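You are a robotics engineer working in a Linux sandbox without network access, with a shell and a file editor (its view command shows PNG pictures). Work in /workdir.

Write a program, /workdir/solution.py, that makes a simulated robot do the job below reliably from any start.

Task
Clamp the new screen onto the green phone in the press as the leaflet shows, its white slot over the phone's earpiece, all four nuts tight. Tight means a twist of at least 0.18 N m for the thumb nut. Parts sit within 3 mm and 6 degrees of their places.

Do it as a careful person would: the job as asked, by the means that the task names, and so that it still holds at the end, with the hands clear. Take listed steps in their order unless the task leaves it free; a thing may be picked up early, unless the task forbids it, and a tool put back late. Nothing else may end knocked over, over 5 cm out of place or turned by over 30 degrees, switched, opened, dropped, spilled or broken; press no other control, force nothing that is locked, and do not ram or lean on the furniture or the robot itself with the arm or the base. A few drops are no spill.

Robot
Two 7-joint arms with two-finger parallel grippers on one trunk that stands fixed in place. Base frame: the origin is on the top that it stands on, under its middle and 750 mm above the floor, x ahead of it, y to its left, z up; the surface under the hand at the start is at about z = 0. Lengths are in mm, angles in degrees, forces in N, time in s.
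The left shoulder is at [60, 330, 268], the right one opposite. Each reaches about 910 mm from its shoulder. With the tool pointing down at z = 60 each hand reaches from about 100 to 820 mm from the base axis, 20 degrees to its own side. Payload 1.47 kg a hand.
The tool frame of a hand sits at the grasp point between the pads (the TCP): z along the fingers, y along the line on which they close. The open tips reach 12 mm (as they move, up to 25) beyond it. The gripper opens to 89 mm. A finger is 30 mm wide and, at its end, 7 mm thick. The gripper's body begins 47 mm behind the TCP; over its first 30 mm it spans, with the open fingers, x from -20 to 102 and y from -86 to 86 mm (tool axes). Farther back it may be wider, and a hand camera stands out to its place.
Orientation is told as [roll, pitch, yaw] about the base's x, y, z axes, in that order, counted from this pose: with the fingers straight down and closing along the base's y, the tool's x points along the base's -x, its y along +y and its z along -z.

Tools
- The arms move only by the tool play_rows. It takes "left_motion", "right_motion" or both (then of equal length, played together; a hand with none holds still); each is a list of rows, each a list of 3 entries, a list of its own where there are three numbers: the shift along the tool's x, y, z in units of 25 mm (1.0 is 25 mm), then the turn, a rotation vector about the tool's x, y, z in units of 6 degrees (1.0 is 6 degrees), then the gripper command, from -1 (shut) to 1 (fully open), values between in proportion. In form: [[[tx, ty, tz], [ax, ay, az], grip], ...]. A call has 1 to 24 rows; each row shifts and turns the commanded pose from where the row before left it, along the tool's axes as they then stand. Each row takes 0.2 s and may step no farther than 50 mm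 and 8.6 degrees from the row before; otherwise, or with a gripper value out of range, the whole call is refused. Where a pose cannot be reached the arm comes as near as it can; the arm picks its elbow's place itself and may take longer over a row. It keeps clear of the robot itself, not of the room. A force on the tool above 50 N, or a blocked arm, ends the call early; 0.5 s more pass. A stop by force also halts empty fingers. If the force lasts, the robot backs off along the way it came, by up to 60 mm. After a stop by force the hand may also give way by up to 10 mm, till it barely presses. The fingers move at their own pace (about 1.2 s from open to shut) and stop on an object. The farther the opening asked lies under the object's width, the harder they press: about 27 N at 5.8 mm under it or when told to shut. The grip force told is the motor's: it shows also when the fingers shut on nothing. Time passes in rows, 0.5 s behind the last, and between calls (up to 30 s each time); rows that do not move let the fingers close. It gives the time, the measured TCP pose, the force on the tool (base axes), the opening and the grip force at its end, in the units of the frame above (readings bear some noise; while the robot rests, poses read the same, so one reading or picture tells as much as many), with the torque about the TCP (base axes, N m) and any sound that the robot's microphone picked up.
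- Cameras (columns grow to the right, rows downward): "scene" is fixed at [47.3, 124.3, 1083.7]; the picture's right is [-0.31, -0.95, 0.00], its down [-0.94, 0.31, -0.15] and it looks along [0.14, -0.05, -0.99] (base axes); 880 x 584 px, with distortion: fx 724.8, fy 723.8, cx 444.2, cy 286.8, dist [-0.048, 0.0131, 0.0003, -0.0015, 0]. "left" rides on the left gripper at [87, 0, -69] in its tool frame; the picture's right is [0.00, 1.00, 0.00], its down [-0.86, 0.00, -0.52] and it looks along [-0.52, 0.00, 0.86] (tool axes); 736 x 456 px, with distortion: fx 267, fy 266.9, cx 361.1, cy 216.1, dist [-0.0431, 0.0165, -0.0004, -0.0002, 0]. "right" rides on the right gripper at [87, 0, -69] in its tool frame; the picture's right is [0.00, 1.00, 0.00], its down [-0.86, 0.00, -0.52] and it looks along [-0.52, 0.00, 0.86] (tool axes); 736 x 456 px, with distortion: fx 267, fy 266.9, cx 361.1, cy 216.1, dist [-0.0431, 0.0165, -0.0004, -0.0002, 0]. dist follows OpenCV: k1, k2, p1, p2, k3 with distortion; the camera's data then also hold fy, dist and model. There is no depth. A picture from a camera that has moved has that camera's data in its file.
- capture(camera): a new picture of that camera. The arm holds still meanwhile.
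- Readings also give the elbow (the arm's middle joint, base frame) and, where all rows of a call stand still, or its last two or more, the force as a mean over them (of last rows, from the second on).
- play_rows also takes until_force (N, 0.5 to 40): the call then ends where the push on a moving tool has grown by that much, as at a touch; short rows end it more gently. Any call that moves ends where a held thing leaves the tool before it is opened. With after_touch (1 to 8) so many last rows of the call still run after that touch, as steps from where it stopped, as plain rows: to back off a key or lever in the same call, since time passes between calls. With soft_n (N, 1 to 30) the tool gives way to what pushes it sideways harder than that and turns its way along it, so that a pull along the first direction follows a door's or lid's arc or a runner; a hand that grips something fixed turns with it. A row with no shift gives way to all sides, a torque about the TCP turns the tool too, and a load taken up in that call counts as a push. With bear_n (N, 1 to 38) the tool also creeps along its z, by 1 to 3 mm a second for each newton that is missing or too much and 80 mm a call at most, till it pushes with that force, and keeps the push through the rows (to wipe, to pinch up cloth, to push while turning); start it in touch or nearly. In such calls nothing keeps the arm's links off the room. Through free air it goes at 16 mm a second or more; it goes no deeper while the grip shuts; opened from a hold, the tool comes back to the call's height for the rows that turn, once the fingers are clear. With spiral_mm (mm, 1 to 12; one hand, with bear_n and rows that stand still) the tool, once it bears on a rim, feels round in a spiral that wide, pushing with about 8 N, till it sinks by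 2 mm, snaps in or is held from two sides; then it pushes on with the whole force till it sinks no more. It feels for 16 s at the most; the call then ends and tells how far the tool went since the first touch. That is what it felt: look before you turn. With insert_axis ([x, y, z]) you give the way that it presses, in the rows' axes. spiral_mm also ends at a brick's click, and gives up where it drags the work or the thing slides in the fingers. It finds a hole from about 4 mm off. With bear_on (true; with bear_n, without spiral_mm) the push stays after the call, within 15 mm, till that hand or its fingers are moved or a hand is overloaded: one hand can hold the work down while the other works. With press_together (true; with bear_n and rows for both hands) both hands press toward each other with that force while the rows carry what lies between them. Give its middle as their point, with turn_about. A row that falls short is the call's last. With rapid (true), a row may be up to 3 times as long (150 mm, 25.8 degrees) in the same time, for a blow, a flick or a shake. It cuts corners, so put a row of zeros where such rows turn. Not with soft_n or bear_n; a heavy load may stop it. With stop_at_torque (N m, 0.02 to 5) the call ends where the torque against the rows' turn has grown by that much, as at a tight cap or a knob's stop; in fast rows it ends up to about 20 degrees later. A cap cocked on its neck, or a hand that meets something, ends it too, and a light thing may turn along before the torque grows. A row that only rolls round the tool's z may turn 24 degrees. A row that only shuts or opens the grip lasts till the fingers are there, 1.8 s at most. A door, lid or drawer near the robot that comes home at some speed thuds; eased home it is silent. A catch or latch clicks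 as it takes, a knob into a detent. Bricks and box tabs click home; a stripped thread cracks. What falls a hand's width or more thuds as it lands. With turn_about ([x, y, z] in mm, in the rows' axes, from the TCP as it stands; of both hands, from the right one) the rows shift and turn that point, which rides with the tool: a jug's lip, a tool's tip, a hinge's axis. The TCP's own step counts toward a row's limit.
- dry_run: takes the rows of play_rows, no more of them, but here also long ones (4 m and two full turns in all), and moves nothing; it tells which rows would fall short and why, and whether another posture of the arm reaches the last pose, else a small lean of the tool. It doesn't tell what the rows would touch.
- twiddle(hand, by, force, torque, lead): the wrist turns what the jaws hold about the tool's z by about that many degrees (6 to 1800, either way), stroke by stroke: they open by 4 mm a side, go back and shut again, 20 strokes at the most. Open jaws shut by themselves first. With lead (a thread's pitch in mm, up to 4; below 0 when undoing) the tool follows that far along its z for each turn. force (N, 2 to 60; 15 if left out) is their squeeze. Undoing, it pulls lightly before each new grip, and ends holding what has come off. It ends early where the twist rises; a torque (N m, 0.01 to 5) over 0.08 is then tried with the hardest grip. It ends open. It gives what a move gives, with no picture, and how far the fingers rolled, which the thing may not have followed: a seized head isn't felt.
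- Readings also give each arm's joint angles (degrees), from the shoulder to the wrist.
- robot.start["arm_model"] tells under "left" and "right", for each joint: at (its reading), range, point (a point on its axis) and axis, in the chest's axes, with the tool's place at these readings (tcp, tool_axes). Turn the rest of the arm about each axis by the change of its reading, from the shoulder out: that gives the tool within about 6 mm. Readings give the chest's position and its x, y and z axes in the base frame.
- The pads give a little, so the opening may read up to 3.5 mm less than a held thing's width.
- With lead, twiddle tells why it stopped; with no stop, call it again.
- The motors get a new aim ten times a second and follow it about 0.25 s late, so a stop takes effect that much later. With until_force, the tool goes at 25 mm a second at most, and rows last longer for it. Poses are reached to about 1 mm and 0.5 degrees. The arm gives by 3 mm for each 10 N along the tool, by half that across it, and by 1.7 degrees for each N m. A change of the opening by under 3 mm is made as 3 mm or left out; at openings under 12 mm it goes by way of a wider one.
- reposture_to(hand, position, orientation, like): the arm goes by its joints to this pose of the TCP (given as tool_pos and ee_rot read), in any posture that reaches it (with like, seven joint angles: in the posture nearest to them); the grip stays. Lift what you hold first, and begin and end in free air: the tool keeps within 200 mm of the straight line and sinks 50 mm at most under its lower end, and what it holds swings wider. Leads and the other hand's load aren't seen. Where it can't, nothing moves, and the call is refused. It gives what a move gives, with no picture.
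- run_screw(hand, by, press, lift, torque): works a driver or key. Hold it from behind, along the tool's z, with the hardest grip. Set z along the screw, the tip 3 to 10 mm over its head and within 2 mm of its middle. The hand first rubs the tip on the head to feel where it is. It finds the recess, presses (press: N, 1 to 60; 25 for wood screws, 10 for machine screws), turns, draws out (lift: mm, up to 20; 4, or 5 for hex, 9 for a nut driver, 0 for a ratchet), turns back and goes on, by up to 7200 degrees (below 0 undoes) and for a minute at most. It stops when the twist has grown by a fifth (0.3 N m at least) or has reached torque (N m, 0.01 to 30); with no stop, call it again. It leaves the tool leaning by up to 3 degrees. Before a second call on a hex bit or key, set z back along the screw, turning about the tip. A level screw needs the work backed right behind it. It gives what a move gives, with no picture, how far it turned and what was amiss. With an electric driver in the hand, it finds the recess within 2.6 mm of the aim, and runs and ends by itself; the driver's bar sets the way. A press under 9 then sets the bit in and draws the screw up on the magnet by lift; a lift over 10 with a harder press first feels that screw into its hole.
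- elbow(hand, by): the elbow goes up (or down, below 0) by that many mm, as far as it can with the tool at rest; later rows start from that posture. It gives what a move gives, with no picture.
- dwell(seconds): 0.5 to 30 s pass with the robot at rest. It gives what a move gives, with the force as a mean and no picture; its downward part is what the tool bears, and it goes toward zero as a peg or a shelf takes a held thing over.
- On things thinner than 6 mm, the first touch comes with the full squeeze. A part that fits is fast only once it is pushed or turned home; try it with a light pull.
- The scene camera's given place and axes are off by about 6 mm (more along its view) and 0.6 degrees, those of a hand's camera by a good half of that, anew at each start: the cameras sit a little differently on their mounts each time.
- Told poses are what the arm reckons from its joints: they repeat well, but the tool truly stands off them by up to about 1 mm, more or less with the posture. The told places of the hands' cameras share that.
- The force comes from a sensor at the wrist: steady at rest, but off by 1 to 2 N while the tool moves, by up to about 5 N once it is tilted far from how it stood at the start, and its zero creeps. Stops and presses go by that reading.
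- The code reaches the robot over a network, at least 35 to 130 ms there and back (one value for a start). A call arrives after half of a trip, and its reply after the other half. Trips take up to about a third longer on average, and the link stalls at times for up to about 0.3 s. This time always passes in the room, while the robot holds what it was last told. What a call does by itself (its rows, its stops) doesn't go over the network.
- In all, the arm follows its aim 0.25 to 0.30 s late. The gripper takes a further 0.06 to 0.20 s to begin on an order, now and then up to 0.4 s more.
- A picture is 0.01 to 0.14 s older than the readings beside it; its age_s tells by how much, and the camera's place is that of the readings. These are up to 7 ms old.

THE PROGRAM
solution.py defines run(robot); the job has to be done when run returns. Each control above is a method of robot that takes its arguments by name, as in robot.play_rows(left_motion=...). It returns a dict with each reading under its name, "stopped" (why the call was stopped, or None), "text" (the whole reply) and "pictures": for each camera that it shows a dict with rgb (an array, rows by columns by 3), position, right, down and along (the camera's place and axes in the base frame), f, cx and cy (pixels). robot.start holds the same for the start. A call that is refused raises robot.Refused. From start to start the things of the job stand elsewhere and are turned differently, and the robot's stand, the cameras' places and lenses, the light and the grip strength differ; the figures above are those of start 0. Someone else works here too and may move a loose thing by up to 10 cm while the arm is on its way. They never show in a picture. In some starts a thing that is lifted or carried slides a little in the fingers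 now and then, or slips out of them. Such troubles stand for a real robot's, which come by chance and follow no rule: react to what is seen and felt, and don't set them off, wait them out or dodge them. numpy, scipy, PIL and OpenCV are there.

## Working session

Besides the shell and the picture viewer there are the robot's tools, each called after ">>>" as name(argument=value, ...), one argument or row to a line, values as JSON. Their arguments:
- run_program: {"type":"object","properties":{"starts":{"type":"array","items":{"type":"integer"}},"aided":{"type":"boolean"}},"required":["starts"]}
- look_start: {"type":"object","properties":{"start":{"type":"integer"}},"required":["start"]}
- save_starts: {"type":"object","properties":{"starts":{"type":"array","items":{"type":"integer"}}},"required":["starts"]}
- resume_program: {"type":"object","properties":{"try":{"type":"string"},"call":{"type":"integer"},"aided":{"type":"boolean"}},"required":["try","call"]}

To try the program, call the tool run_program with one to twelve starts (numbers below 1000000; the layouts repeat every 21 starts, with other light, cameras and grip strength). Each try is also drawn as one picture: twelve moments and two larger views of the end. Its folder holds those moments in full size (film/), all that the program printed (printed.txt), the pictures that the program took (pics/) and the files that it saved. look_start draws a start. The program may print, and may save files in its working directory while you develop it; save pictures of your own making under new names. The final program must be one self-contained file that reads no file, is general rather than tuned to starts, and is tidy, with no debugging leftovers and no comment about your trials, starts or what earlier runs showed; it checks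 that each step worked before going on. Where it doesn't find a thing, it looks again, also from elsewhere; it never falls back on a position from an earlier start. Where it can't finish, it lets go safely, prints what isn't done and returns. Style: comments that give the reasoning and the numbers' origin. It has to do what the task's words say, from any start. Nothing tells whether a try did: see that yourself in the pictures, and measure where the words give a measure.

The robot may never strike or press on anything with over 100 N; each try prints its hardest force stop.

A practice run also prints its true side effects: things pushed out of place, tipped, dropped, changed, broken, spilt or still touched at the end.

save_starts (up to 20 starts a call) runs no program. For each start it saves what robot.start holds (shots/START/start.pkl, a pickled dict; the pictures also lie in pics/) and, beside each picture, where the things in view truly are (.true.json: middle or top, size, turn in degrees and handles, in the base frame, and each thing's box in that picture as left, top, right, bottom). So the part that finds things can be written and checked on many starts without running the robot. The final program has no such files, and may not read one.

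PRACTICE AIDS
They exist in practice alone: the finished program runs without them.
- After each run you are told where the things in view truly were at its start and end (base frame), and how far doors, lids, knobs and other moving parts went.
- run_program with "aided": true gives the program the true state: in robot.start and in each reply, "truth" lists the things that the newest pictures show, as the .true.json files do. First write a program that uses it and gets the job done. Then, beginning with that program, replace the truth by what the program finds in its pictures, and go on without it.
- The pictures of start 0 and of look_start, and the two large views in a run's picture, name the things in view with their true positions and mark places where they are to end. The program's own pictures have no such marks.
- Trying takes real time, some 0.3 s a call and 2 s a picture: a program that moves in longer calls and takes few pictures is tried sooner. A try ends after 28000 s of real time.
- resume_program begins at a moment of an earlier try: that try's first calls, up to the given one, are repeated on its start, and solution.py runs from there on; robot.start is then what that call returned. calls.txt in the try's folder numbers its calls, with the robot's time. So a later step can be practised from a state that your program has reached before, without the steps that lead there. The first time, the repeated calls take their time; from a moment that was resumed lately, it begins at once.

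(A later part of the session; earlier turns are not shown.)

```bash
cd /workdir; cat src/e_room.py src/f_arms.py
```

```text
# --------------------------------------------------------------------------------------
# The room that is free: a map of heights over the table.
# --------------------------------------------------------------------------------------

CELL = 2.0
CELLS = grid(TABLE, CELL)
# What can't be seen over counts as this tall: the leaflet's top, the tallest thing within reach.
TALL = 265.0
# The camera mast, measured in the pictures: a round foot and a pole. Between them a plate points
# ahead and overhangs the table; a map can't hold that, so it is kept as a box, grown by 5 mm.
MAST = (Shape().solid(prism(disc(98), 0, 90)).solid(prism(oblong(70, 32, at=(-22, 0)), 0, TALL))
        .solid(prism(oblong(190, 52, at=(-18, 2)), 0, 0.1)))
OVERHANG = np.array([(-118, -29, 85), (82, 33, 110)])
# An arm's foot: a thin flange under a column. As dry_run tells, the robot keeps its fingers 85 mm from a
# column's axis from 31 mm up; only tips that reach in under that get nearer.
FOOT = Shape().solid(prism(disc(128), 0, 14)).solid(prism(disc(96), 0, TALL))
# The screen's stand is a foot with two ribs, and the washers' rail a strip on a foot. The strip counts
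# 3 mm lower than it is, as the fingers have to reach down close beside it.
STAND = functools.reduce(Shape.solid, (prism(oblong(106, 46), 0, 4), *(prism(oblong(10, 40, at=(x, 0)), 0, 12) for x in (42, -42))), Shape())
RAIL = Shape().solid(prism(oblong(196, 30), 0, 3.5)).solid(prism(oblong(190, 12), 0, 7))
COLUMNS, BERTH, BERTH_FROM = ((60, 330), (60, -330)), 87.0, 29.0


def cells_of(points):
    return (points[..., :2] - (TABLE[0], TABLE[2])) / CELL


def stamp(heights, things):
    """A copy of the map with the things, each a (shape, pose), standing on it."""
    heights = heights.copy()
    for shape, pose in things:
        for corners in shape.corners:
            points, mask = apply(pose, corners), np.zeros(heights.shape, np.uint8)
            fill(mask, cells_of(points)[:, ::-1])
            np.maximum(heights, mask * np.float32(points[:, 2].max()), out=heights)
    return heights


def carve(views, things):
    """The heights of whatever else stands on the table, the things being known.

    A point is free if views see bare wood or a known thing through it.
    """
    clear = []
    for view in views:
        bare = np.maximum(view.colour('wood') > 0.8, cv2.dilate(view.cover(things), np.ones((7, 7))))
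        # Small patches don't count: print and shiny metal can have the wood's colour too.
        clear.append(view.open_view * cv2.morphologyEx(bare, cv2.MORPH_OPEN, np.ones((11, 11))))
    levels = (2, 20, 32, 46, 62, 80, 100, 125, 155, 190, 225, TALL)
    heights, solid = np.zeros(CELLS.shape[:2], np.float32), True
    for low, high in zip(levels, levels[1:]):
        votes = sum(sample(image, view.pixels(CELLS + (0, 0, low))) for view, image in zip(views, clear))
        solid = solid & (votes < (0.9 if low == levels[0] else 1.9))
        heights[solid] = high
    return heights


def wary(heights, things):
    """Shiny metal mirrors the wood, so carving can cut a tall thing short. The heights are trusted only
    where a hand has to go, within 120 mm of the things; elsewhere all that stands counts as TALL."""
    far = ndimage.distance_transform_edt(stamp(np.zeros_like(heights), things) == 0) * CELL > 120
    return np.where(far & (heights > 0), TALL, heights).astype(np.float32)


def lean_leaflets(heights):
    """Cuts the leaflets down to their true shape: from a long straight foot they lean back at 60 degrees."""
    x = CELLS[:, 0, 0]
    deep = ndimage.minimum_filter1d(heights > 0, 40, axis=0, origin=-20) & (x > 400)[:, None]
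    front = np.where(deep.any(0), x[deep.argmax(0)], 0)
    usual = ndimage.median_filter(front, 101)
    runs, count = ndimage.label((abs(front - usual) <= 6) & (front > 410) & (front < 590))
    for run in range(1, count + 1):
        columns = np.flatnonzero(runs == run)
        if len(columns) * CELL > 100:
            span = slice(max(columns[0] - 8, 0), columns[-1] + 9)
            foot = front[columns].min()
            heights[x >= foot, span] = np.minimum(8 + np.tan(np.radians(60)) * (x[x >= foot, None] - foot), TALL)
    return heights


def open_ends(heights):
    """Where the wood ends along a straight line right across the map, the table ends. A hand may
    reach out over that edge, though nothing can be laid down there."""
    taken = (heights[30:280] > 0).mean(0)
    for side in (1, -1):
        for column in np.flatnonzero((taken[::side][3:] > 0.97) & (taken[::side][:-3] < 0.3)) + 3:
            beyond = heights[:, ::side][:, column - 3:column + 45]
            beyond[beyond == TALL] = 0.1
    return heights


def wall_up(heights):
    """Behind the farthest wood in view stands the room's wall, which no hand gets over."""
    heights[np.flatnonzero((heights == 0).sum(1) > 15).max():] = 1000
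    return heights


def widen(heights, by):
    size = 2 * int(np.ceil(by / CELL)) + 1
    return cv2.dilate(heights, cv2.getStructuringElement(cv2.MORPH_ELLIPSE, (size, size)))


def lattice(xs, ys, zs):
    return np.array(list(itertools.product(xs, ys, zs)), float)


@functools.lru_cache(maxsize=None)
def hand_points(opening):
    """Points on the fingers' ends, and on the rest of the hand and the wrist, in the tool frame."""
    tips, rest = [], []
    for k, (low, high) in enumerate(finger_sections(opening)):
        for share in (0, 0.25, 0.5, 0.75, 1) if k == 1 else (0, 0.5):
            half, inner, outer, z = np.add(low, share * np.subtract(high, low))
            ys = np.linspace(inner, outer, 2 if share % 0.5 else 3 if k < 2 else 4)
            (tips if k < 2 else rest).append(lattice(np.linspace(-half, half, 7 if k < 2 and share in (0, 0.5) else 3), np.r_[ys, -ys], [z]))
    rest.append(lattice(np.linspace(-36, 36, 5), np.linspace(-52, 52, 7), (-47, -100, -150)))
    rest.append(lattice(np.linspace(50, 104, 4), (-22, 0, 22), (-50, -95)))
    rest += [at_height(disc(84, sides=12), z) for z in (-190, -230, -270)]
    return np.concatenate(tips), np.concatenate(rest)


def underside(kind):
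    """Points on a part, near enough to each other that no stud on the widened map gets between them."""
    corners = np.concatenate(SHAPES[kind].corners)
    low, high = corners.min(0), corners.max(0)
    return lattice(*(np.linspace(a, b, int((b - a) / 18) + 2) for a, b in zip(low, high)))


# From this far behind a grasp the camera sees all of a part between the fingers.
HOVER = 75.0


def placed(points, poses):
    """The points in each of the poses."""
    return points @ np.swapaxes(poses[:, :3, :3], 1, 2) + poses[:, None, :3, 3]


def heights_at(heights, places):
    cells = np.clip(cells_of(places).round().astype(int), 0, np.array(heights.shape) - 1)
    return heights[cells[..., 0], cells[..., 1]]


class Room:
    """Tells how far a hand is from what stands on the table."""

    def __init__(self, heights):
        self.bare, self.near, self.wide = heights, widen(heights, 3), widen(heights, 10)

    def headroom(self, heights, points, poses, duck=False, fingers=False):
        """For each pose, how far the points stay above the map; below 0 they are in something.

        Only what ducks may be under the overhang or a column's berth: all else has to be free to go straight up.
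        """
        places = placed(points, poses)
        covered = ((places > OVERHANG[0]) & (places < OVERHANG[1]))[..., :3 if duck else 2].all(-1)
        ground = np.maximum(heights_at(heights, places), covered * OVERHANG[1, 2])
        for x, y in COLUMNS if fingers else ():
            ground[(np.hypot(places[..., 0] - x, places[..., 1] - y) < BERTH) & (places[..., 2] > BERTH_FROM * duck)] = TALL
        return (places[..., 2] - ground).min(1)

    def fits(self, poses, width, play, tight=False):
        """Whether a hand can come along its fingers to these poses and close on that width from so much
        play on each side: the fingers closely, the rest with room."""
        (tips, rest), (closing, _) = hand_points(round(width + 2 * play)), hand_points(round(width + play))
        free = np.ones(len(poses), bool)
        for back in (0, 5, 10, 18, 30, 45, 60, HOVER):
            way, duck = backed(poses[free], back), back < HOVER
            free[free] = ((self.headroom(self.bare if tight else self.near, np.r_[tips, closing], way, duck, True) > -0.5)
                          & (self.headroom(self.near if tight else self.wide, rest, way, duck) > 4))
        return free

    def clearance(self, poses, opening, load=np.zeros((0, 3)), closely=False):
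        """The headroom of a travelling hand, with the points of its load."""
        heights, (tips, rest) = self.bare if closely else self.wide, hand_points(round(opening))
        return np.minimum(self.headroom(heights, tips, poses, fingers=True), self.headroom(heights, np.r_[rest, load], poses))


# --------------------------------------------------------------------------------------
# The arms: their postures, and moving them.
# --------------------------------------------------------------------------------------

class Setback(Exception):
    """A step didn't work out; the job looks again and goes on from what it finds."""


class OutOfReach(Setback):
    """The arm can't do what was planned; nothing has changed on the table."""


class PressMoved(Setback):
    """The press isn't where it was last seen."""


# Balls that stand for an arm: 2 for its column, 5 from the shoulder to the elbow, 4 on to the wrist, and
# 7 in the tool frame for the hand. Their radii give the distances that the robot keeps, as dry_run tells them.
HAND_BALLS = np.array([(0, 0, -240), (0, 0, -165), (0, 41, -75), (0, -41, -75), (87, 0, -70), (0, 22, 0), (0, -22, 0)])
RADII = np.array([63, 63, 63, 55, 55, 60, 65, 65, 65, 62, 80, 82, 75, 48, 48, 22, 25, 25])


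class Links:
    """An arm's kinematics from the robot's own model, for many postures at once."""

    def __init__(self, model, chest):
        self.at, self.range = np.array(model['at']), np.array(model['range'])
        self.axes = unit(np.array(model['axis'])) @ chest[:3, :3].T
        self.points = apply(chest, model['point'])
        self.tool = chest @ frame(model['tcp'], np.array(model['tool_axes']).T)
        self.cross = np.cross(np.eye(3), self.axes[:, None])
        self.shoulder = self.points[0]

    def forward(self, joints):
        """The tool's poses, and a point on each joint's axis with that axis."""
        angles = np.radians(joints - self.at)[..., None, None]
        turns = np.eye(3) + np.sin(angles) * self.cross + (1 - np.cos(angles)) * (self.cross @ self.cross)
        rotation, offset = np.tile(np.eye(3), (len(joints), 1, 1)), np.zeros((len(joints), 3))
        points, axes = [], []
        for k, point in enumerate(self.points):
            points.append(rotation @ point + offset)
            axes.append(rotation @ self.axes[k])
            rotation = rotation @ turns[:, k]
            offset = points[-1] - rotation @ point
        poses = np.tile(np.eye(4), (len(joints), 1, 1))
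        poses[:, :3, :3], poses[:, :3, 3] = rotation, offset
        return poses @ self.tool, np.stack(points, 1), np.stack(axes, 1)

    def solve(self, goals, joints, rounds):
        """Moves each posture to its goal by the least joint motion; also tells which got there."""
        low, high = self.range[:, 0] + 3, self.range[:, 1] - 3
        for done in range(rounds + 1):
            poses, points, axes = self.forward(joints)
            # A radian of the tool's turn counts as 250 mm, the length of the hand from the wrist.
            turning = Rotation.from_matrix(goals[:, :3, :3] @ np.swapaxes(poses[:, :3, :3], 1, 2)).as_rotvec()
            error = np.c_[goals[:, :3, 3] - poses[:, :3, 3], 250 * turning]
            if done == rounds or norm(error).max() < 1:
                return joints, norm(error) < 2
            effect = np.concatenate([np.cross(axes, poses[:, None, :3, 3] - points), 250 * axes], 2)
            for _ in range(2):
                square = np.swapaxes(effect, 1, 2) @ effect + 100 * np.eye(6)
                step = np.degrees(effect @ np.linalg.solve(square, error[..., None]))[..., 0]
                # A joint that is at its limit and would go on is left out, and the others try again.
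                effect = effect * ~((joints <= low) & (step < 0) | (joints >= high) & (step > 0))[..., None]
            joints = np.clip(joints + step / np.maximum(abs(step).max(1, keepdims=True) / 30, 1), low, high)

    def balls(self, joints):
        """The centres of the balls that stand for the arm; see RADII."""
        poses, points, _ = self.forward(joints)
        column = np.broadcast_to(self.shoulder - np.outer((180, 90), (0, 0, 1)), (len(joints), 2, 3))
        upper = np.linspace(points[:, 1], points[:, 2], 5, axis=1)
        fore = np.linspace(points[:, 3], points[:, 4], 5, axis=1)[:, 1:]
        return np.concatenate([column, upper, fore, placed(HAND_BALLS, poses)], 1)

    def gap(self, joints, strangers):
        """How far each posture keeps the arm from itself and from the strangers, which are balls too."""
        balls = self.balls(joints)
        own = norm(balls[:, 9:, None] - balls[:, None, :6]) - RADII[9:, None] - RADII[:6]
        other = norm(balls[:, 4:, None] - strangers[:, :3]) - RADII[4:, None] - strangers[:, 3]
        return np.minimum(own.min((1, 2)), other.min((1, 2)))

    def strain(self, joints, strangers):
        """How awkward each posture is: 0 for a relaxed one, infinite for one that isn't clear."""
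        gap = self.gap(joints, strangers)
        margin = np.minimum(joints - self.range[:, 0], self.range[:, 1] - joints)
        strain = ((ramp(margin, 25, 0) ** 2).sum(1) * 2 + ramp(gap, 25, 0) ** 2 * 5
                  + (joints[:, 2] / 90) ** 2 + (joints[:, 4] / 120) ** 2 + 3 * ramp(joints[:, 5], 15, 0)
                  # Nearly stretched out, the arm can't lift straight up.
                  + 3 * ramp(joints[:, 3], 45, 20))
        return np.where(gap > 0, strain, np.inf)

    def postures(self, goals, strangers):
        """The easiest posture for each goal, and its strain."""
        # Seeds: the plain posture and, for goals near the arm's own foot, the elbow swung to either
        # side; each with the hand at three turns.
        kinds = np.array([(0, 0, 0, 120, 0, 60), (30, -25, -30, 160, -20, 45), (-30, -25, 30, 160, 20, 45)], float)
        goals = np.array(goals)
        away = goals[:, :3, 3] - self.shoulder
        bearing = np.degrees(np.arctan2(away[:, 1], away[:, 0])) * self.axes[0, 2]
        near = norm(away[:, :2]) < 260
        tries = [(k, np.r_[seed[0] + bearing[k], seed[1:], roll]) for k in np.flatnonzero(norm(away[:, :2]) < 900)
                 for seed in (kinds if near[k] else kinds[:1]) for roll in (-120, 0, 120)]
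        best, least = np.zeros((len(goals), 7)), np.full(len(goals), np.inf)
        if tries:
            owners, seeds = map(np.array, zip(*tries))
            joints, reached = self.solve(goals[owners], seeds, 25)
            for k, posture, strain in zip(owners, joints, np.where(reached, self.strain(joints, strangers), np.inf)):
                if strain < least[k]:
                    best[k], least[k] = posture, strain
        return best, least


# The pole that carries the scene camera leans back from the mast's plate; as balls (x, y, z, radius).
POLE = np.linspace((-2, 0, 104, 35), (-110, 0, 583, 35), 12)


class Arm:
    """One arm and its camera. `aim` is the pose that the robot was last told, as well as it is known."""

    def __init__(self, robot, side, readings):
        self.robot, self.side, self.readings = robot, side, readings
        chest = frame(readings['chest position'], np.array(readings['chest axes']).T)
        self.links, self.mount = Links(readings['arm_model'][side], chest), Mount()
        self.skew, self.asked = np.eye(4), OPEN
        self.aim = self.pose
        # Parked, the hand is out to its own side, far enough for the upper arm to stand straight up.
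        self.outward = 1 if side == 'left' else -1
        self.rest = upright(*self.links.shoulder[:2] + (260, 370 * self.outward), 180 + 55 * self.outward, TALL + 75) @ DOWN
        self.rest_posture = self.links.postures([self.rest], POLE)[0]
        self.strangers = POLE
        self.parked = False

    def reading(self, name):
        return self.readings[f'{self.side}_{name}']

    @property
    def pose(self):
        return self.mount.arm @ tool_pose(self.reading('tool_pos'), self.reading('ee_rot')) @ self.skew

    @property
    def joints(self):
        return np.array(self.reading('joint angles'))

    @property
    def opening(self):
        return self.reading('gripper_width')

    def call(self, tool, **arguments):
        """Moves by one of the robot's tools; tells why it stopped early or was refused, if so."""
        self.parked = False
        try:
            self.readings.update(getattr(self.robot, tool)(**arguments))
        except self.robot.Refused as refusal:
            self.readings['stopped'] = f'refused: {refusal}'
        return self.readings['stopped']

    def look(self):
        view = View(self.robot.capture(camera=self.side)['pictures'][self.side], self.mount, self.opening)
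        # The camera's told pose and the tool's differ by some tenths of a mm. Parts are measured
        # from the camera, so the tool is reckoned from there too.
        change = inverse(self.pose) @ view.tool
        self.skew, self.aim = self.skew @ change, self.aim @ change
        return view

    def rows(self, poses, step, turn_step):
        rows, here = [], self.aim
        for pose in poses:
            distance, angle = apart(here, pose)
            count = int(max(distance / step, angle / turn_step)) + 1
            for there in [blend(here, pose, k / count) for k in range(1, count + 1)]:
                motion, here = untwist(inverse(here) @ there), there
                rows.append([(motion[:3] / 25).tolist(), (motion[3:] / 6).tolist(), 2 * self.asked / OPEN - 1])
        return rows

    def play(self, rows, **options):
        for first in range(0, len(rows), 24):
            stopped = self.call('play_rows', **{f'{self.side}_motion': rows[first:first + 24]}, **options)
            if stopped:
                self.aim = self.pose
                return stopped
        return None

    def attempt(self, *poses, step=30.0, **options):
        """Goes through the poses in straight lines; tells whether it got to the last."""
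        if self.play(self.rows(poses, step, 8.0), **options):
            return False
        distance, angle = apart(poses[-1], self.pose)
        reached = distance < 4 and angle < 2
        # Each move lands with a scatter of some 0.4 mm that doesn't last, so only half of a miss is believed.
        self.aim = blend(poses[-1], self.pose, 0.5) if reached else self.pose
        return reached

    def move(self, *poses, **options):
        # After a call that has pressed on something, the robot's aim may lie off its pose; one miss shows by how much.
        if not (self.attempt(*poses, **options) or not self.readings['stopped'] and self.attempt(poses[-1], **options)):
            raise Setback(f'the {self.side} hand did not get where it should ({self.readings["stopped"]})')

    def press(self, poses, force, **options):
        """Goes through the poses while the tool bears along its fingers with that force."""
        self.play(self.rows(poses, 4, 8), bear_n=force, **options)
        self.aim = self.pose

    def roll(self, angle, pace, **options):
        """Rolls the tool about its z; rows that do nothing else may turn by up to 24 degrees."""
        count = int(np.ceil(abs(angle) / pace))
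        self.aim = self.aim @ turn(z=angle)
        return self.play([[[0, 0, 0], [0, 0, angle / count / 6], 2 * self.asked / OPEN - 1] for _ in range(count)], **options)

    def roll_left(self):
        """How far the wrist can still roll about the tool's z, the way that screws a nut on."""
        way = np.sign(self.links.axes[6] @ self.links.tool[:3, 2])
        return (way * (self.links.range[6] - self.joints[6])).max() - 5

    def can_follow(self, poses):
        """The robot's own word on whether its rows get through these poses from here."""
        poses = [poses[k] for k in np.unique(np.linspace(0, len(poses) - 1, 24).round().astype(int))]
        try:
            return 'short' not in self.robot.dry_run(**{f'{self.side}_motion': self.rows(poses, 1e3, 1e3)})['text']
        except self.robot.Refused:
            return False

    def set_opening(self, opening):
        self.asked = float(np.clip(opening, 0, OPEN))
        if abs(self.opening - self.asked) > 1:
            self.play(self.rows([self.aim], 1, 1))

    def swing(self, posture, pose=None):
        """Goes to a posture by the joints. The robot strays at most 200 mm from the straight line and
        50 mm under it, so a swing that comes near those bounds is made in halves."""
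        way = self.links.forward(np.linspace(self.joints, posture, 21))[0]
        places = way[:, :3, 3]
        if (norm(places - np.linspace(places[0], places[-1], 21)).max() > 130
                or places[:, 2].min() < places[[0, -1], 2].min() - 30):
            return self.swing((self.joints + posture) / 2) and self.swing(posture, pose)
        pose = way[-1] if pose is None else pose
        told = inverse(self.mount.arm) @ pose @ inverse(self.skew)
        stopped = self.call('reposture_to', hand=self.side, position=place_of(told).tolist(),
                            orientation=roll_pitch_yaw(told).tolist(), like=posture.tolist())
        self.aim = self.pose
        if stopped and stopped.startswith('refused'):
            # Rows may come nearer to the other arm than a swing may.
            return self.attempt(*way[2:-1:2], pose, step=45)
        return not stopped and apart(pose, self.pose)[0] < 10

    def approaches(self, goals):
        """The easiest posture for each goal, and its strain there or on the way in."""
        postures, strains = self.links.postures(goals, self.strangers)
        behind, reached = self.links.solve(backed(goals, HOVER), postures, 8)
        return postures, np.maximum(strains, np.where(reached, self.links.strain(behind, self.strangers), np.inf))

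    def drawn_in(self, pose):
        """The pose moved to where the arm turns freely: 340 mm from the shoulder, ahead of the mast,
        and over all that stands."""
        away = (place_of(pose) - self.links.shoulder) * (1, 1, 0)
        bearing = self.outward * max(self.outward * np.degrees(np.arctan2(away[1], away[0])), -50)
        return at_least(frame(apply(turn(z=bearing), (340, 0, 0)) - away) @ pose, TALL + 75)

    def routes(self, goal, posture, room):
        """Free ways to over a goal, as (poses, postures): direct and low ones first, then high and drawn-in ones."""
        for first, last, drawn_in in ((110, 110, 0), (170, 110, 0), (170, 170, 0), (110, 110, 1), (170, 170, 1),
                                      (240, 240, 1), (TALL + 75, TALL + 75, 0), (TALL + 75, 110, 1), (110, TALL + 75, 1)):
            start, end = at_least(self.aim, first), at_least(goal, last)
            stations = [start, self.drawn_in(start), self.drawn_in(end), end] if drawn_in else [start, end]
            seeds = np.repeat([self.joints, posture], len(stations) // 2, 0)
            postures, reached = self.links.solve(np.array(stations), seeds, 20)
            way = np.concatenate([np.linspace(a, b, 30) for a, b in zip(postures, postures[1:])])
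            # Between its ends the swing may differ from this guess, and is given more room.
            spare = np.minimum(np.sin(np.linspace(0, np.pi, len(way))) * 5, 1)
            if (reached.all() and (self.links.gap(way, self.strangers) > 15 * spare - 15).all()
                    and (room.clearance(self.links.forward(way)[0], self.opening) >= 30 * spare).all()):
                yield stations, postures

    def draw_in(self, room):
        """Gets out of a cramped posture along straight lines, on which the robot itself keeps its arms apart."""
        inside = self.drawn_in(self.aim)
        for start in (at_least(self.aim, height) for height in (110, 170, 240, TALL + 75)):
            if (room.clearance(np.array([blend(start, inside, k / 40) for k in range(41)]), self.opening) > 10).all():
                return self.attempt(start, inside, step=45)
        return False

    def travel(self, goal, posture, room):
        """Takes the empty hand to a pose. A way that the robot gives up is planned anew from where it ended."""
        for skip in (0, 0, 2):
            for stations, postures in itertools.islice(self.routes(goal, posture, room), skip, skip + 1):
                if apart(self.aim, stations[0])[0] > 2:
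                    self.attempt(stations[0], step=45)
                if all(map(self.swing, postures[1:], stations[1:])) and (
                        apart(stations[-1], goal)[0] < 2 or self.attempt(goal, step=45)):
                    return
            self.draw_in(room)
        raise OutOfReach(f'there is no free way for the {self.side} hand')

    def park(self, room):
        if not self.parked:
            self.travel(self.rest, self.rest_posture[0], room)
            self.parked = True
```

```bash
cd /workdir; cat src/k_job.py; cat dev/t67.py
```

```text
# --------------------------------------------------------------------------------------
# The screen, the nuts, and the job as a whole.
# --------------------------------------------------------------------------------------

# A nut's twist in N m. Running free it takes up to 0.05, and from SNUG on it clamps. The task asks for 0.18, and TIGHT
# is a good tenth more; much more can't be asked, as the pads of a weak grip slide from 2 x 0.5 x 16 N x 14 mm on.
SNUG, TIGHT, AMPLE = 0.09, 0.205, 0.3
# Two small circles and back to their middle.
RUB = (*disc(6, sides=10), *disc(6, sides=10), (0, 0), (0, 0), (0, 0))


def hover_over(bench, tools, opening, onward=np.eye(4)):
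    """Takes the handiest arm to 40 mm behind one of these tool poses, from which it can also make the
    onward motion; gives the arm and that pose."""
    offers = []
    for arm in bench.arms if len(tools) else ():
        postures, strains = arm.approaches(tools)
        moved, reached = arm.links.solve(onward @ tools, postures, 8)
        strains = np.maximum(strains, np.where(reached, arm.links.strain(moved, arm.strangers), np.inf))
        offers += [(strain + 2 * arm.parked + abs(posture[6] - arm.joints[6]) / 300, k, arm, posture)
                   for k, (posture, strain) in enumerate(zip(postures, strains)) if strain < np.inf]
    for _, k, arm, posture in sorted(offers, key=lambda offer: offer[0])[::2][:4]:
        with contextlib.suppress(OutOfReach):
            bench.use(arm)
            arm.set_opening(opening)
            arm.travel(backed(tools[k], 40), posture, bench.room())
            return arm, tools[k]
    raise OutOfReach('no hand gets there')


def drag(bench, part, spot, motion, then=()):
    """The fingertips bear on a part's top at a spot, and draw it through a level motion and then through
    some small shifts. It follows only roughly, and has to be looked for."""
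    room, (gap, yaws) = bench.room(part), (30, (90, -90)) if part.kind in FLAT else (6, ROUND)
    tools = np.array([upright(*spot[:2], yaw_of(part.pose) + yaw, spot[2]) @ DOWN @ shift(z=-tip_reach(gap)) for yaw in yaws])
    ways = np.array([[blend(tool, motion @ tool, share) for share in (0, 0.5, 1)] for tool in tools])
    arm, tool = hover_over(bench, tools[[room.clearance(way, gap, closely=True).min() > -12 for way in ways]], gap, motion)
    arm.attempt(raised(tool, -3), step=3, until_force=2)
    arm.press([arm.aim] * 4, 5)
    note('DRAG', part.kind, spot, place_of(motion @ tool) - place_of(tool), yaw_of(motion), untwist(inverse(tool) @ arm.pose)[2], truth(arm, part.kind))
    arm.press([blend(arm.aim, motion @ arm.aim, share) for share in np.linspace(0, 1, 24)], 5)
    if then:
        arm.press([arm.aim @ shift(*at) for at in then], 3)
    note('dragged', place_of(arm.pose), arm.reading('wrist_force'), truth(arm, part.kind), truth(arm, 'screen'))
    arm.attempt(backed(arm.aim, 40))
    part.pose = motion @ part.pose
    bench.lose(part)


def slide_clear(bench, part):
    """A part that leans on something, or lies close by it, offers the pads too little of its sides.
    It is drawn onto bare wood, a flat one by its lower half."""
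    corners = apply(part.pose, np.concatenate(SHAPES[part.kind].corners))
    spot = (*corners.mean(0)[:2], corners[:, 2].max())
    if part.kind in FLAT and not tipped(part.pose):
        spot = apply(part.pose, (*-unit(part.pose[2, :2]) * min(lean_of(part.pose), WIDTH[part.kind] / 5), HEIGHT[part.kind]))
    for slide in slides(part.kind, part.pose, bench.room(part))[:6]:
        with contextlib.suppress(OutOfReach):
            return drag(bench, part, spot, slide)
    raise Setback(f'the {part.kind} can be neither grasped nor slid clear')


def push_home(bench, part, goal):
    """Draws a part that lies askew on the stops over its seat, where it drops in. The fingertips take the end
    that is farther off, but stay within the stops, so as not to tip it up."""
    part.pushes += 1
    level = upright(*place_of(part.pose)[:2], yaw_of(part.pose), goal[2, 3])
    end = max(((x, 0, 0) for x in (28, -28)), key=lambda end: norm(apply(goal, end) - apply(level, end)) + apply(part.pose, end)[2])
    spot = apply(part.pose, (apply(inverse(level) @ goal, end)[0], 0, HEIGHT[part.kind]))
    # The part lags behind the fingers by a tenth to a quarter.
    drag(bench, part, spot, blend(level, goal, 1.2) @ inverse(level), RUB)


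def settle_screen(bench, screen):
    """The phone's rim leaves the screen half a millimetre a side, so it often lands with an edge on
    the rim. The fingertips bear lightly on it and rub it round in small circles till it has dropped in."""
    phone = bench.seated('phone')[0]
    glass = raised(phone.pose, HEIGHT['phone'])
    arm, on_glass = hover_over(bench, np.array([glass @ turn(z=yaw) @ DOWN @ shift(z=-tip_reach(30)) for yaw in (0, 180)]), 30)
    arm.move(raised(on_glass, 5))
    arm.press([arm.aim] * 6, 3)
    note('touch', untwist(inverse(on_glass) @ arm.pose)[2])
    for _ in range(2):
        arm.press([arm.aim @ shift(*at) for at in RUB], 3)
        note('rubbed', untwist(inverse(on_glass) @ arm.pose)[2])
    arm.attempt(backed(arm.aim, HOVER))
    view = arm.look()
    bench.follow_press(view)
    goal = raised(phone.pose, SEATS['screen'][0][2] - SEATS['phone'][0][2])
    pose, agree = fit_edges('screen', goal, [view], bench.others(screen, phone), (1.5, 1.5, 1, 1, 1, 2), CLOSE)
    note('settled', untwist(inverse(goal) @ pose), agree, heading('screen', pose, [view]))
    if agree < 0.45 or apart(pose, goal)[0] > 3 or apart(pose, goal)[1] > 3 or heading('screen', pose, [view]) < -1:
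        bench.lose(screen)
        raise Setback('the screen does not sit in the phone')
    screen.pose, screen.fast = goal, True


def catch_thread(arm, held):
    """Turns a nut that is held on its stud's end under a light push, and tells by a light pull whether it has caught."""
    nut, stroke = arm.aim @ held, 150
    back = max(stroke - arm.roll_left(), 0)
    angles = np.r_[np.linspace(0, back, int(back / 7.5) + 1), np.linspace(back, back - stroke, 21)]
    arm.press([nut @ turn(z=angle) @ inverse(held) for angle in angles], 2)
    seated = arm.aim
    caught = not arm.attempt(backed(seated, 5), step=0.7, until_force=6) and arm.readings['stopped']
    note('CATCH', back, bool(caught), (seated @ held)[2, 3], (arm.pose @ held)[2, 3], arm.reading('wrist_force'))
    return caught and arm.attempt(seated)


def turn_nut(arm, most, torque, pace):
    """Turns the nut between the fingers down, stroke by stroke and at `pace` degrees a row, till its twist reaches
    the torque or by `most` degrees. Tells how far it turned, and whether the twist stopped it."""
    (x, y, z), turned, stopped = place_of(arm.aim), 0.0, None
    while not stopped and turned < most - 10:
        stroke = min(most - turned, 24 * pace, 170)
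        arm.set_opening(WIDTH['nut'] + 10)
        # Near the wrist's limit the robot swings its elbow about instead, so a stroke ends well short of it.
        arm.roll(min(arm.roll_left() - stroke - 80, 0), 20)
        # The fingers follow the nut down its thread.
        arm.attempt(upright(x, y, yaw_of(arm.aim @ DOWN), z - turned * PITCH / 360) @ DOWN)
        slack = arm.reading('torque')[2]
        arm.set_opening(WIDTH['nut'] - 8)
        if abs(arm.opening - WIDTH['nut']) > 4.5:
            break
        # The stop goes by the torque's growth, so what the closing fingers twist the other way is made up for.
        start, against = arm.pose, max(slack - arm.reading('torque')[2], 0)
        stopped = arm.roll(stroke, pace, stop_at_torque=torque + against)
        turned += untwist(inverse(start) @ arm.pose)[5] if stopped else stroke
        note('stroke', torque, turned, bool(stopped), arm.reading('torque')[2], arm.opening, arm.reading('wrist_force'), arm.pose[2, 3] - tip_reach(28), arm.joints[[2, 3, 6]])
    return turned, 'torque grew' in (stopped or '')


def tighten(bench, nut):
    """Turns a nut snug, or tight once all four are snug: clamped at one corner only, the stack would creep
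    out sideways and wedge a stop up. It has proved tight once it takes the twist without turning to speak
    of, and only for as long as no other nut turns, which may ease it."""
    grips = np.array([upright(0, 0, yaw, TIPS['nut'] + 1.5) @ DOWN @ shift(z=-tip_reach(WIDTH['nut'])) for yaw in ROUND])
    tools = nut.pose @ grips
    arm, tool = hover_over(bench, tools[bench.room(nut).fits(tools, WIDTH['nut'], 6, tight=True)], WIDTH['nut'] + 12)
    grip, view, home = inverse(nut.pose) @ tool, arm.look(), SEATS['nut'][0][2]
    bench.follow_press(view)
    pose, agree = max((fit_edges('nut', raised(nut.pose, home + lift - nut.pose[2, 3]), [view], bench.others(nut), (1, 1, 2, 0, 0, 0), CLOSE)
                       for lift in (0, 3, 6)), key=lambda fit: fit[1])
    note('NUT', nut.seat, untwist(inverse(nut.pose) @ pose)[:2], pose[2, 3], agree)
    aside = (place_of(pose) - place_of(nut.pose))[:2]
    if agree < 0.45 or norm(aside) > 5:
        bench.lose(nut)
        raise Setback('a nut is not on its stud')
    # Tightening drags the press about, and from this near the nut shows that more surely than the base does.
    if norm(aside) > 1.5:
        bench.move_press(shift(*aside) @ bench.press.pose)
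    nut.pose = raised(nut.pose, max(pose[2, 3], home) - nut.pose[2, 3])
    arm.move(nut.pose @ grip, step=5, until_force=6)
    if nut.pose[2, 3] > home + THREAD - 2.5:
        arm.set_opening(WIDTH['nut'] - 8)
        catch_thread(arm, inverse(grip))
    final = all(other.snug for other in bench.seated('nut'))
    if final:
        # From snug to tight is about a third of a turn.
        turned, firm = turn_nut(arm, 360, TIGHT, 4)
        # A reserve of some 0.04 N m, as far as the pads hold: after a stop the wrist springs back a little.
        turn_nut(arm, 24 * firm, AMPLE, 3)
    else:
        # Up to two turns more than its height asks for, which is known to 2 mm.
        turned, firm = turn_nut(arm, (nut.pose[2, 3] - home) / PITCH * 360 + 720, SNUG, 7)
    arm.set_opening(WIDTH['nut'] + 12)
    arm.attempt(backed(arm.aim, 40))
    for other in bench.seated('nut') if turned > 30 else ():
        other.fast = False
    nut.snug = firm and (turned > 30 or nut.pose[2, 3] < home + 4)
    if not nut.snug:
        raise Setback('a nut does not get tight on its washer')
    nut.fast = final and turned <= 30


def push_down(bench, stop):
    """The fingertips bear on a stop's socket, and tell by their height whether it is down on the base."""
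    stop.pushes += 1
    if stop.pushes % 4 == 0:
        bench.lose(stop)
        raise Setback('a stop does not sit on its peg')
    # The tips keep to the socket's outer corner, clear of the stack.
    tools = np.array([stop.pose @ upright(3, 3, yaw, HEIGHT['stop']) @ DOWN @ shift(z=-tip_reach(6)) for yaw in ROUND])
    arm, tool = hover_over(bench, tools[bench.room(stop).fits(tools, 4, 1, tight=True)], 6)
    arm.attempt(raised(tool, -3), step=3, until_force=2)
    arm.press([arm.aim] * 10, 10 * (stop.pushes % 4))
    stop.fast = abs(arm.pose[2, 3] - tool[2, 3]) < 2
    note('PUSH DOWN', stop.seat, arm.pose[2, 3] - tool[2, 3], arm.reading('wrist_force'))
    arm.attempt(backed(arm.aim, 40))


def check_stops(bench):
    """Nothing holds the stops down, so they are looked over once more when all else is done. Of one that
    sits right, 0.65 to 0.95 of the edges show in their places."""
    views = bench.look_around(place_of(bench.press.pose), height=130)
    for view in views:
        bench.follow_press(view)
    for stop in bench.seated('stop') if views else ():
        pose, agree = max((fit_edges('stop', raised(stop.pose, lift), views, bench.others(stop), (1.5, 1.5, 1.5, 2, 2, 2), CLOSE)
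                           for lift in (0, 4, 8)), key=lambda fit: fit[1])
        note('STOP CHECK', stop.seat, untwist(inverse(stop.pose) @ pose), agree)
        stop.fast = stop.fast or agree > 0.6 and abs(pose[2, 3] - stop.pose[2, 3]) < 1.8 and lean_of(pose) < 4
    for stop in bench.seated('stop'):
        if not stop.fast:
            push_down(bench, stop)


class Job:
    """Goes by what the bench shows, so that after any setback it simply takes the next step again."""

    def __init__(self, robot):
        self.bench = Bench(robot)
        self.planner = Planner(self.bench)
        # The seats run round the press, so this order of the nuts is crosswise.
        self.crosswise = itertools.cycle((0, 2, 1, 3))

    def undone(self):
        """What is left to do, in the leaflet's order, as (kind, whether it still has to be put on)."""
        for kind in SEATS:
            seated = self.bench.seated(kind)
            yield from [(kind, True)] * (KIT[kind] - len(seated))
            yield from ((kind, False) for part in seated if kind in ('screen', 'nut') and not part.fast)
        yield from (('stop', False) for stop in self.bench.seated('stop') if not stop.fast)

    def put_on(self, kind):
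        if not self.bench.loose(kind):
            return self.bench.search(Part(kind, None))
        for part in self.bench.loose(kind):
            stubborn, part.stubborn, goal = part.stubborn, False, self.bench.goal_under(part)
            # The pads can hardly get at the screen's edges while it lies on the phone.
            if goal is not None and (stubborn or kind == 'screen' and part.pushes % 3 < 2):
                return push_home(self.bench, part, goal)
            if stubborn:
                return slide_clear(self.bench, part)
        plan = self.planner.choose(kind)
        if plan is None:
            # It may also lie otherwise than it seemed to.
            part.stubborn = True
            self.bench.lose(part)
            raise Setback(f'no hand can take the {kind}')
        note('PLAN', plan.part.kind, plan.arm.side, place_of(plan.part.pose), plan.seat, plan.cost, lean_of(plan.part.pose @ plan.grasp.onset), lean_of(plan.goal @ plan.grasp.tool), plan.posture)
        was_propped = propped(kind, plan.part.pose)
        try:
            return Errand(self.planner, plan).run()
        except Setback:
            self.planner.failures[plan.key] += 1
            plan.part.stubborn = was_propped and propped(kind, plan.part.pose)
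            raise

    def step(self):
        bench = self.bench
        note('SNAP', snap(bench))
        if bench.press is None:
            bench.first_survey()
        elif bench.lost:
            bench.search(bench.lost.pop())
        else:
            kind, missing = next(self.undone())
            if missing:
                self.put_on(kind)
            elif kind == 'screen':
                settle_screen(bench, bench.seated('screen')[0])
            elif kind == 'stop':
                check_stops(bench)
            else:
                nuts = {nut.seat: nut for nut in bench.seated('nut')}
                tighten(bench, next(nuts[seat] for seat in self.crosswise if not nuts[seat].fast))

    def work(self):
        """Works till all is done, or till 45 steps in a row have brought it no nearer; tells the last trouble."""
        least, idle, trouble = np.inf, 0, None
        while any(self.undone()) and idle < 45:
            try:
                try:
                    self.step()
                except PressMoved:
                    self.bench.find_press()
                    raise
            except Setback as setback:
                note('SETBACK', setback)
                trouble, idle = setback, idle + 1
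            left = sum(1 + missing for _, missing in self.undone())
            least, idle = min(left, least), 0 if left < least else idle + 1
        return trouble

    def clear_hands(self):
        for arm in sorted(self.bench.arms, key=lambda arm: arm.parked):
            if arm.reading('finger_force') > 5:
                arm.attempt(raised(arm.aim, -arm.aim[2, 3]), step=3, until_force=4)
                arm.set_opening(arm.opening + 10)
            with contextlib.suppress(OutOfReach):
                arm.park(self.bench.room())


def run(robot):
    job = Job(robot)
    try:
        trouble = job.work()
    except Exception as error:  # Whatever it is, the hands still have to let go and get clear.
        note('Error', trace())
        trouble = error
    job.clear_hands()
    left = collections.Counter(f'{kind} {"to put on" if missing else "to make fast"}' for kind, missing in job.undone())
    print(f'Not done ({trouble}): ' + ', '.join(f'{count} {what}' for what, count in left.items()) if left
          else 'The screen is clamped on the phone, and all four nuts are tight.')
    note('DONE' if not left else 'GAVE UP')
from replay import *
import resource,time
def rss(): return resource.getrusage(resource.RUSAGE_SELF).ru_maxrss//1024
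R=Replay(sys.argv[1]);print('base',rss())
def wrap_(name):
    f=lib.__dict__[name]
    def g(*a,**k):
        r=f(*a,**k);print(name,rss(),end='; ');return r
    lib.__dict__[name]=g
for n in('learn_wood','candidates','calibrate','carve'): wrap_(n)
b=Bench(R);t=time.process_time()
try: b.first_survey()
except End: print('end')
print('\npeak',rss(),'cpu',round(time.process_time()-t),len(b.parts));print(np.array([place_of(p.pose) for p in b.parts])[:4].round(2).tolist())
```

```bash
cd /workdir; export OMP_NUM_THREADS=1; cat src/h_bench.py
```

```text
# --------------------------------------------------------------------------------------
# The bench: what is where, as the hands' cameras show it.
# --------------------------------------------------------------------------------------

KIT = {'press': 1, 'stop': 4, 'pad': 1, 'phone': 1, 'screen': 1, 'plate': 1, 'bar': 2, 'washer': 4, 'nut': 4}
ROUND = range(0, 360, 30)
# The leaflet's steps in their order. Each seat is (x, y, z, the yaws that are right) on the press;
# each z is the one before plus that part's height, the screen lying sunk in the phone's rim.
SEATS = {
    'stop': [(*peg, BASE_TOP, (90 * k,)) for k, peg in enumerate(PEGS)],
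    'pad': [(0, 0, BASE_TOP, (0, 180))],
    'phone': [(0, 0, 20.0, (0, 180))],
    'screen': [(0, 0, 26.0, (0, 180))],
    'plate': [(0, 0, 28.0, (0, 180))],
    'bar': [(x, 0, 38.0, (90, 270)) for x in (40, -40)],
    'washer': [(*stud, 50.0, ROUND) for stud in STUDS],
    'nut': [(*stud, 54.0, ROUND) for stud in STUDS],
}
# Where the cameras look straight down from for a survey, as (x, y, the tool's yaw), 420 mm up.
# Together they show all that the arms reach, most of it from three sides or more.
SURVEY = {'right': ((330, -20, -90), (380, -330, -90), (300, -170, 180), (370, -170, 0)),
          'left': ((330, 20, 90), (380, 330, 90), (300, 560, 180), (330, 200, 180), (370, 500, 0))}


def overhead(x, y, yaw, z):
    """The tool's pose that has its camera look straight down from that place."""
    return upright(x, y, yaw, z) @ DOWN @ turn(y=31) @ shift(*-place_of(CAMERA))


class Bench:
    def __init__(self, robot):
        readings = dict(robot.start)
        self.arms = [Arm(robot, side, readings) for side in ('right', 'left')]
        for arm, other in zip(self.arms, self.arms[::-1]):
            # From the other arm's shoulder and elbow, which bulge, the robot keeps some 35 mm more.
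            arm.strangers = np.r_[POLE, np.c_[other.links.balls(other.rest_posture)[0], RADII + 35 * (np.arange(len(RADII)) > 2)]]
        feet = [(FOOT, shift(*column)) for column in COLUMNS]
        self.fixed = self.own_body = stamp(np.zeros(CELLS.shape[:2], np.float32), [(MAST, np.eye(4)), *feet])
        self.foreign = np.full_like(self.fixed, TALL)
        self.parts, self.lost, self.unseen, self.press = [], [], (), None
        self.supports, self.rail_yaw, self.surveys = {}, 0.0, 0

    def heights(self, *without):
        return stamp(self.fixed, [*self.supports.values(), *self.others(*without)])

    def room(self, *without):
        return Room(self.heights(*without))

    def others(self, *parts):
        return [part.thing for part in self.parts if part not in parts]

    def seated(self, kind):
        return [part for part in self.parts if part.kind == kind and part.seat is not None]

    def loose(self, kind):
        return [part for part in self.parts if part.kind == kind and part.seat is None]

    def goals(self, kind):
        """The free seats of a kind, as (seat, pose) for every pose in which a part is right there."""
        if kind == 'screen':
            # It goes into the phone's rim; the slot and the earpiece are both at their part's +x end.
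            return [(0, raised(phone.pose, SEATS['screen'][0][2] - SEATS['phone'][0][2])) for phone in self.seated('phone')]
        taken = [part.seat for part in self.seated(kind)]
        return [(seat, self.press.pose @ upright(x, y, yaw, z)) for seat, (x, y, z, yaws) in enumerate(SEATS[kind])
                for yaw in yaws if seat not in taken]

    def use(self, arm):
        """Gets the other arm out of this one's way."""
        for other in self.arms:
            if other is not arm:
                other.park(self.room())

    def seat_of(self, kind, pose):
        """The free seat that a part at this pose sits in, by the task's 3 mm and 6 degrees; or None."""
        for seat, goal in self.goals(kind):
            x, y, z, *tilt, yaw = untwist(inverse(goal) @ pose)
            if (np.hypot(x, y) < 3 and -2.5 < z < 2.5 + THREAD * (kind == 'nut') and norm(tilt) < 4
                    and abs(yaw) < (16 if kind in ('washer', 'nut') else 6)):
                return seat
        return None

    def goal_under(self, part):
        """The goal that a part of the stack lies askew over, on the stops and between the studs; or None."""
        for _, goal in self.goals(part.kind) if part.kind in STACK else ():
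            x, y, _, *tilt, yaw = untwist(inverse(goal) @ part.pose)
            if abs(x) < 45 and abs(y) < 17 and part.pose[2, 3] < ENTRY[part.kind] + 5 and norm(tilt) < 20 and abs(yaw) < 20:
                return goal
        return None

    def survey_views(self):
        """Views of the whole table; each survey takes them from somewhat other places than the one before."""
        room, views, offset = self.room(), [], 40 * (self.surveys % 3)
        self.surveys += 1
        for arm in sorted(self.arms, key=lambda arm: arm.parked):
            self.use(arm)
            arm.set_opening(OPEN)
            goals = [overhead(x + offset / 2, y - offset * arm.outward, yaw, 420) for x, y, yaw in SURVEY[arm.side]]
            for goal, posture in zip(goals, arm.links.postures(goals, arm.strangers)[0]):
                with contextlib.suppress(OutOfReach):
                    arm.travel(goal, posture, room)
                    views.append(arm.look())
        return views

    def look_around(self, point, arms=None, height=150):
        """Views of a place from three sides, by the arm that gets nearest to being straight over it."""
        room, offers = self.room(), []
        shifts = lattice((-60, 0, 60, 120), (-120, -60, 0, 60, 120), (0, 70, 190))
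        for arm in arms or self.arms:
            stations = []
            for side in (0, 120, 240):
                tools = np.array([upright(point[0] + x, point[1] + y, side + yaw, height + z) @ DOWN
                                  for x, y, z in shifts for yaw in (-30, 30)])
                # A view may be taken from farther off, so it needn't come as near to the other arm as a grasp may.
                postures, strains = arm.links.postures(tools, arm.strangers + (0, 0, 0, 25))
                costs = np.where(room.clearance(tools, OPEN) > 30, 2 * strains, np.inf)
                costs += norm(tools[:, :3, 3] - (*point[:2], height)) / 25
                stations.append((costs.min(), tools[costs.argmin()], postures[costs.argmin()]))
            offers.append((sum(min(cost, 100) for cost, _, _ in stations) + 2 * arm.parked, arm, stations))
        _, arm, stations = min(offers, key=lambda offer: offer[0])
        self.use(arm)
        arm.set_opening(OPEN)
        views = []
        for cost, tool, posture in sorted(stations, key=lambda station: station[2][6]):
            with contextlib.suppress(OutOfReach):
                if cost < np.inf:
                    arm.travel(tool, posture, room)
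                    views.append(arm.look())
        return views

    def first_survey(self):
        """Finds the kit and calibrates the cameras on it."""
        for arm in self.arms:
            arm.attempt(at_least(arm.aim, TALL + 75))
        views, mounts = [], [arm.mount for arm in self.arms]
        for _ in range(2):
            views += self.survey_views()
            for mount in mounts:
                learn_wood(mount, [view for view in views if view.mount is mount])
            # The large parts show even through uncalibrated cameras, and calibrate them for the small ones.
            large = choose(candidates(('press', 'pad', 'phone', 'screen', 'plate', 'bar'), views), KIT)
            calibrate(mounts, views, large, (8, 6, 4, 3, 2, 1.5))
            found = calibrate(mounts, views, choose(candidates(KIT, views), KIT), (3, 2, 1.5))
            note('FOUND', len(found))
            if len(found) == sum(KIT.values()):
                break
        self.parts = [Part(kind, pose) for kind, pose in found]
        self.unseen = [kind for kind in KIT if len(self.loose(kind)) < KIT[kind]]
        if not self.loose('press'):
            raise Setback('the press base is nowhere to be seen')
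        self.press = self.loose('press')[0]
        self.map_table(views)
        # From far off, a camera's place can't well be told from its tilt; close views of the press settle that.
        for arm in sorted(self.arms, key=lambda arm: arm.parked):
            views += self.look_around(place_of(self.press.pose), [arm], 115)
        for part, (_, pose) in zip(self.parts, calibrate(mounts, views, found, (8, 6, 4, 3, 2, 1.5))):
            part.pose = pose

    def map_table(self, views=()):
        """Maps all that stands on the table besides the kit."""
        # The stand and the rail are wood themselves; they are known by what lies on them, and remembered.
        for screen in (part for part in self.loose('screen') if on_support('screen', part.pose)):
            self.supports.setdefault('stand', (STAND, raised(screen.pose, -screen.pose[2, 3])))
        washers = np.array([place_of(part.pose) for part in self.loose('washer') if on_support('washer', part.pose)])
        if len(washers) > 1 and 'rail' not in self.supports:
            along = np.linalg.svd(washers - washers.mean(0))[2][0]
            self.rail_yaw = np.degrees(np.arctan2(along[1], along[0]))
            self.supports['rail'] = RAIL, upright(*washers.mean(0)[:2], self.rail_yaw)
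        if views:
            # What a later survey shows more than the first is only a part that isn't where it was.
            self.foreign = np.minimum(self.foreign, carve(views, self.others()))
        self.fixed = np.where(self.own_body > 0, self.own_body, wall_up(open_ends(lean_leaflets(wary(self.foreign, self.others())))))

    def lose(self, part):
        """Notes that a part is somewhere near its pose, and has to be searched for."""
        self.parts.remove(part)
        self.lost.append(part)

    def is_ours(self, kind, point):
        """What stood at a place besides the kit from the first is another's, unless the first survey missed a part."""
        near = norm(CELLS[..., :2] - point) < WIDTH[kind] / 2
        return near.any() and np.median(self.foreign[near & (self.own_body == 0)].tolist() or 0) < (STUD_TOP if kind in self.unseen else 1)

    def sightings(self, kind, views, box, count):
        """Where the views show a part of that kind besides the known ones, as (grade, pose), best first."""
        name, others = COLOUR[kind], self.others()
        press = [part.thing for part in self.parts if part is self.press or part.seat is not None]
        alike = [part.thing for part in self.parts if COLOUR[part.kind] == name and (part.seat is None or name != 'grey')]
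        for view in views:
            view.seek_colour(kind, press)
        # It lies on the table or on something known, but not on a peg or a stud.
        tops = stamp(np.zeros_like(self.fixed), others)
        ground = sample(ndimage.grey_opening(tops, 7), cells_of(grid(box, CELL))[..., ::-1], smooth=cv2.INTER_NEAREST)
        top = top_view(views, ['sought'], box, CELL, ground + HEIGHT[kind] / 2, alike)['sought']
        places = [spot for spot in spots(top, 1 - top, box, CELL, SIZES[name]) if self.is_ours(kind, spot[1:3])][:count]
        if kind in FLAT:
            # One that hangs on the studs, or stands on its edge against them, shows best at half their height.
            top = top_view(views, ['sought'], box, CELL, 35.0, alike)['sought']
            places += [spot for spot in spots(top, 1 - top, box, CELL, (SIZES[name][0], 16))
                       if norm(spot[1:3] - place_of(self.press.pose)[:2]) < 130][:1]
        found = []
        for _, x, y, yaw in places:
            levels = np.percentile(tops[norm(CELLS[..., :2] - (x, y)) < WIDTH[kind] / 2], (10, 50, 90), method='nearest').round(1)
            levels = {*levels, *(level for level in LEVELS.get(kind, ()) if level > levels[0])}
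            found.append(fit_fallen(kind, [upright(x, y, yaw, level) for level in sorted(levels)], views, others, alike))
        for _, goal in {seat: (seat, goal) for seat, goal in self.goals(kind)}.values():
            for lift in (0, 4, 8) if kind in ('washer', 'nut') else (0,):
                pose, edges = fit_facing(kind, raised(goal, lift), best_views(views, goal), others, (1, 1, 2, 0, 0, 2))
                found.append((0.9 * edges * credit(kind, pose, best_views(views, goal), others), pose))
        note('sightings', *(np.r_[grade, place_of(pose), lean_of(pose) * np.sign(pose[2, 2])] for grade, pose in sorted(found, key=lambda entry: -entry[0])[:3]))
        return sorted(found, key=lambda entry: -entry[0])

    def look_for(self, part, point):
        """Whether a lost part is found round that point. Of a part that is there, 0.6 to 0.9 of the
        edges show in their places; of one that isn't, up to 0.3 by chance."""
        for _ in range(2):
            box = np.repeat(point[:2], 2) + (-170, 170, -170, 170)
            views = self.look_around(point)
            grade, pose = next(iter(self.sightings(part.kind, views, box, 5) if views else ()), (0, None))
            if not 0.25 < grade < 0.65 or norm(place_of(pose)[:2] - point[:2]) < 50:
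                break
            point = place_of(pose)
        if grade > 0.5:
            part.pose, part.seat, part.snug, part.fast = pose, self.seat_of(part.kind, pose), False, False
            self.parts.append(part)
            note('REFOUND', part.kind, place_of(pose), np.degrees(np.arccos(pose[2, 2])), part.seat, grade, truth(self.arms[self.arms[0].parked], part.kind, place_of(pose)))
            self.check_neighbours(part, views)
        return grade > 0.5

    def check_neighbours(self, fallen, views):
        """A part that falls may knock the loose ones near it aside."""
        for part in [part for part in self.parts if part not in (fallen, self.press) and part.seat is None]:
            sights = [Sight(view, *part.thing, self.others(part)) for view in views]
            if norm(place_of(part.pose) - place_of(fallen.pose)) < 130 and max(sight.share for sight in sights) > 0.4:
                agree = fit_edges(part.kind, part.pose, views, self.others(part), (1, 1, 0, 0, 0, 1))[1]
                note('neighbour', part.kind, agree)
                if agree < 0.45:
                    self.lose(part)

    def search(self, part):
        """Finds a part again: round where it was last, if that is known, and then all over the table."""
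        if part.pose is not None and self.look_for(part, place_of(part.pose)):
            return self.map_table()
        views = self.survey_views()
        for grade, pose in self.sightings(part.kind, views, TABLE, 10)[:3]:
            if grade > 0.05 and self.look_for(part, place_of(pose)):
                return self.map_table(views)
        raise Setback(f'a {part.kind} is nowhere to be seen')

    def follow(self, part, view, whole=False):
        """Measures a part anew in a close view, and makes sure that it is still there. Close by the fingers and
        in their shade fewer of its edges show; which way round it lies can only be told from the whole of it."""
        spin = 0 if part.kind in ('nut', 'washer') and lean_of(part.pose) < 4 else 3
        pose, agree = fit_edges(part.kind, part.pose, [view], self.others(part), (2, 2, 0, 0, 0, spin), CLOSE)
        facing = heading(part.kind, pose, [view]) if whole else 0
        note('follow', untwist(inverse(part.pose) @ pose)[[0, 1, 5]], agree, facing)
        if agree < (0.45 if whole else 0.33) or apart(pose, part.pose)[0] > 6 or facing < -1:
            raise Setback(f'the {part.kind} is not where it was')
        part.pose = pose

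    def move_press(self, pose):
        motion = pose @ inverse(self.press.pose)
        for part in self.parts:
            if part is self.press or part.seat is not None:
                part.pose = motion @ part.pose

    def follow_press(self, view):
        """Measures the press anew, by its own edges and by those of the stops, which sit on it without play."""
        before = self.press.pose
        members = [(part, inverse(before) @ part.pose) for part in (self.press, *self.seated('stop'))]
        sights = [Sight(view, SHAPES[part.kind], part.pose, self.others(part)) for part, _ in members]
        pose = before @ twist(adjust(sights, lambda x: [(before @ twist(x) @ place, None) for _, place in members],
                                     (2, 2, 0.7, 0, 0, 1.5), CLOSE))
        agree = np.average([agreement([sight], pose @ place) for sight, (_, place) in zip(sights, members)],
                           weights=[len(sight.points) + 1e-6 for sight in sights])
        note('press', untwist(inverse(before) @ pose)[[0, 1, 5]], pose[2, 3], agree)
        if agree < 0.25:
            raise PressMoved('the press is not where it was')
        # The press stands on the table: what it seems to be off that is an error of distance along the view.
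        along = view.pose[:3, 2]
        self.move_press(frame(-pose[2, 3] * along / along[2]) @ pose)

    def find_press(self):
        """Finds the press again, with all that sits on it. Its two ends are alike."""
        before = self.press.pose
        box = np.repeat(place_of(before)[:2], 2) + (-250, 250, -250, 250)
        for grade, _, pose in candidates(('press',), self.look_around(place_of(before), height=220), box)[:1]:
            note('PRESS', grade, place_of(pose))
            self.move_press(min((pose, pose @ turn(z=180)), key=lambda pose: apart(pose, before)[1]))
```

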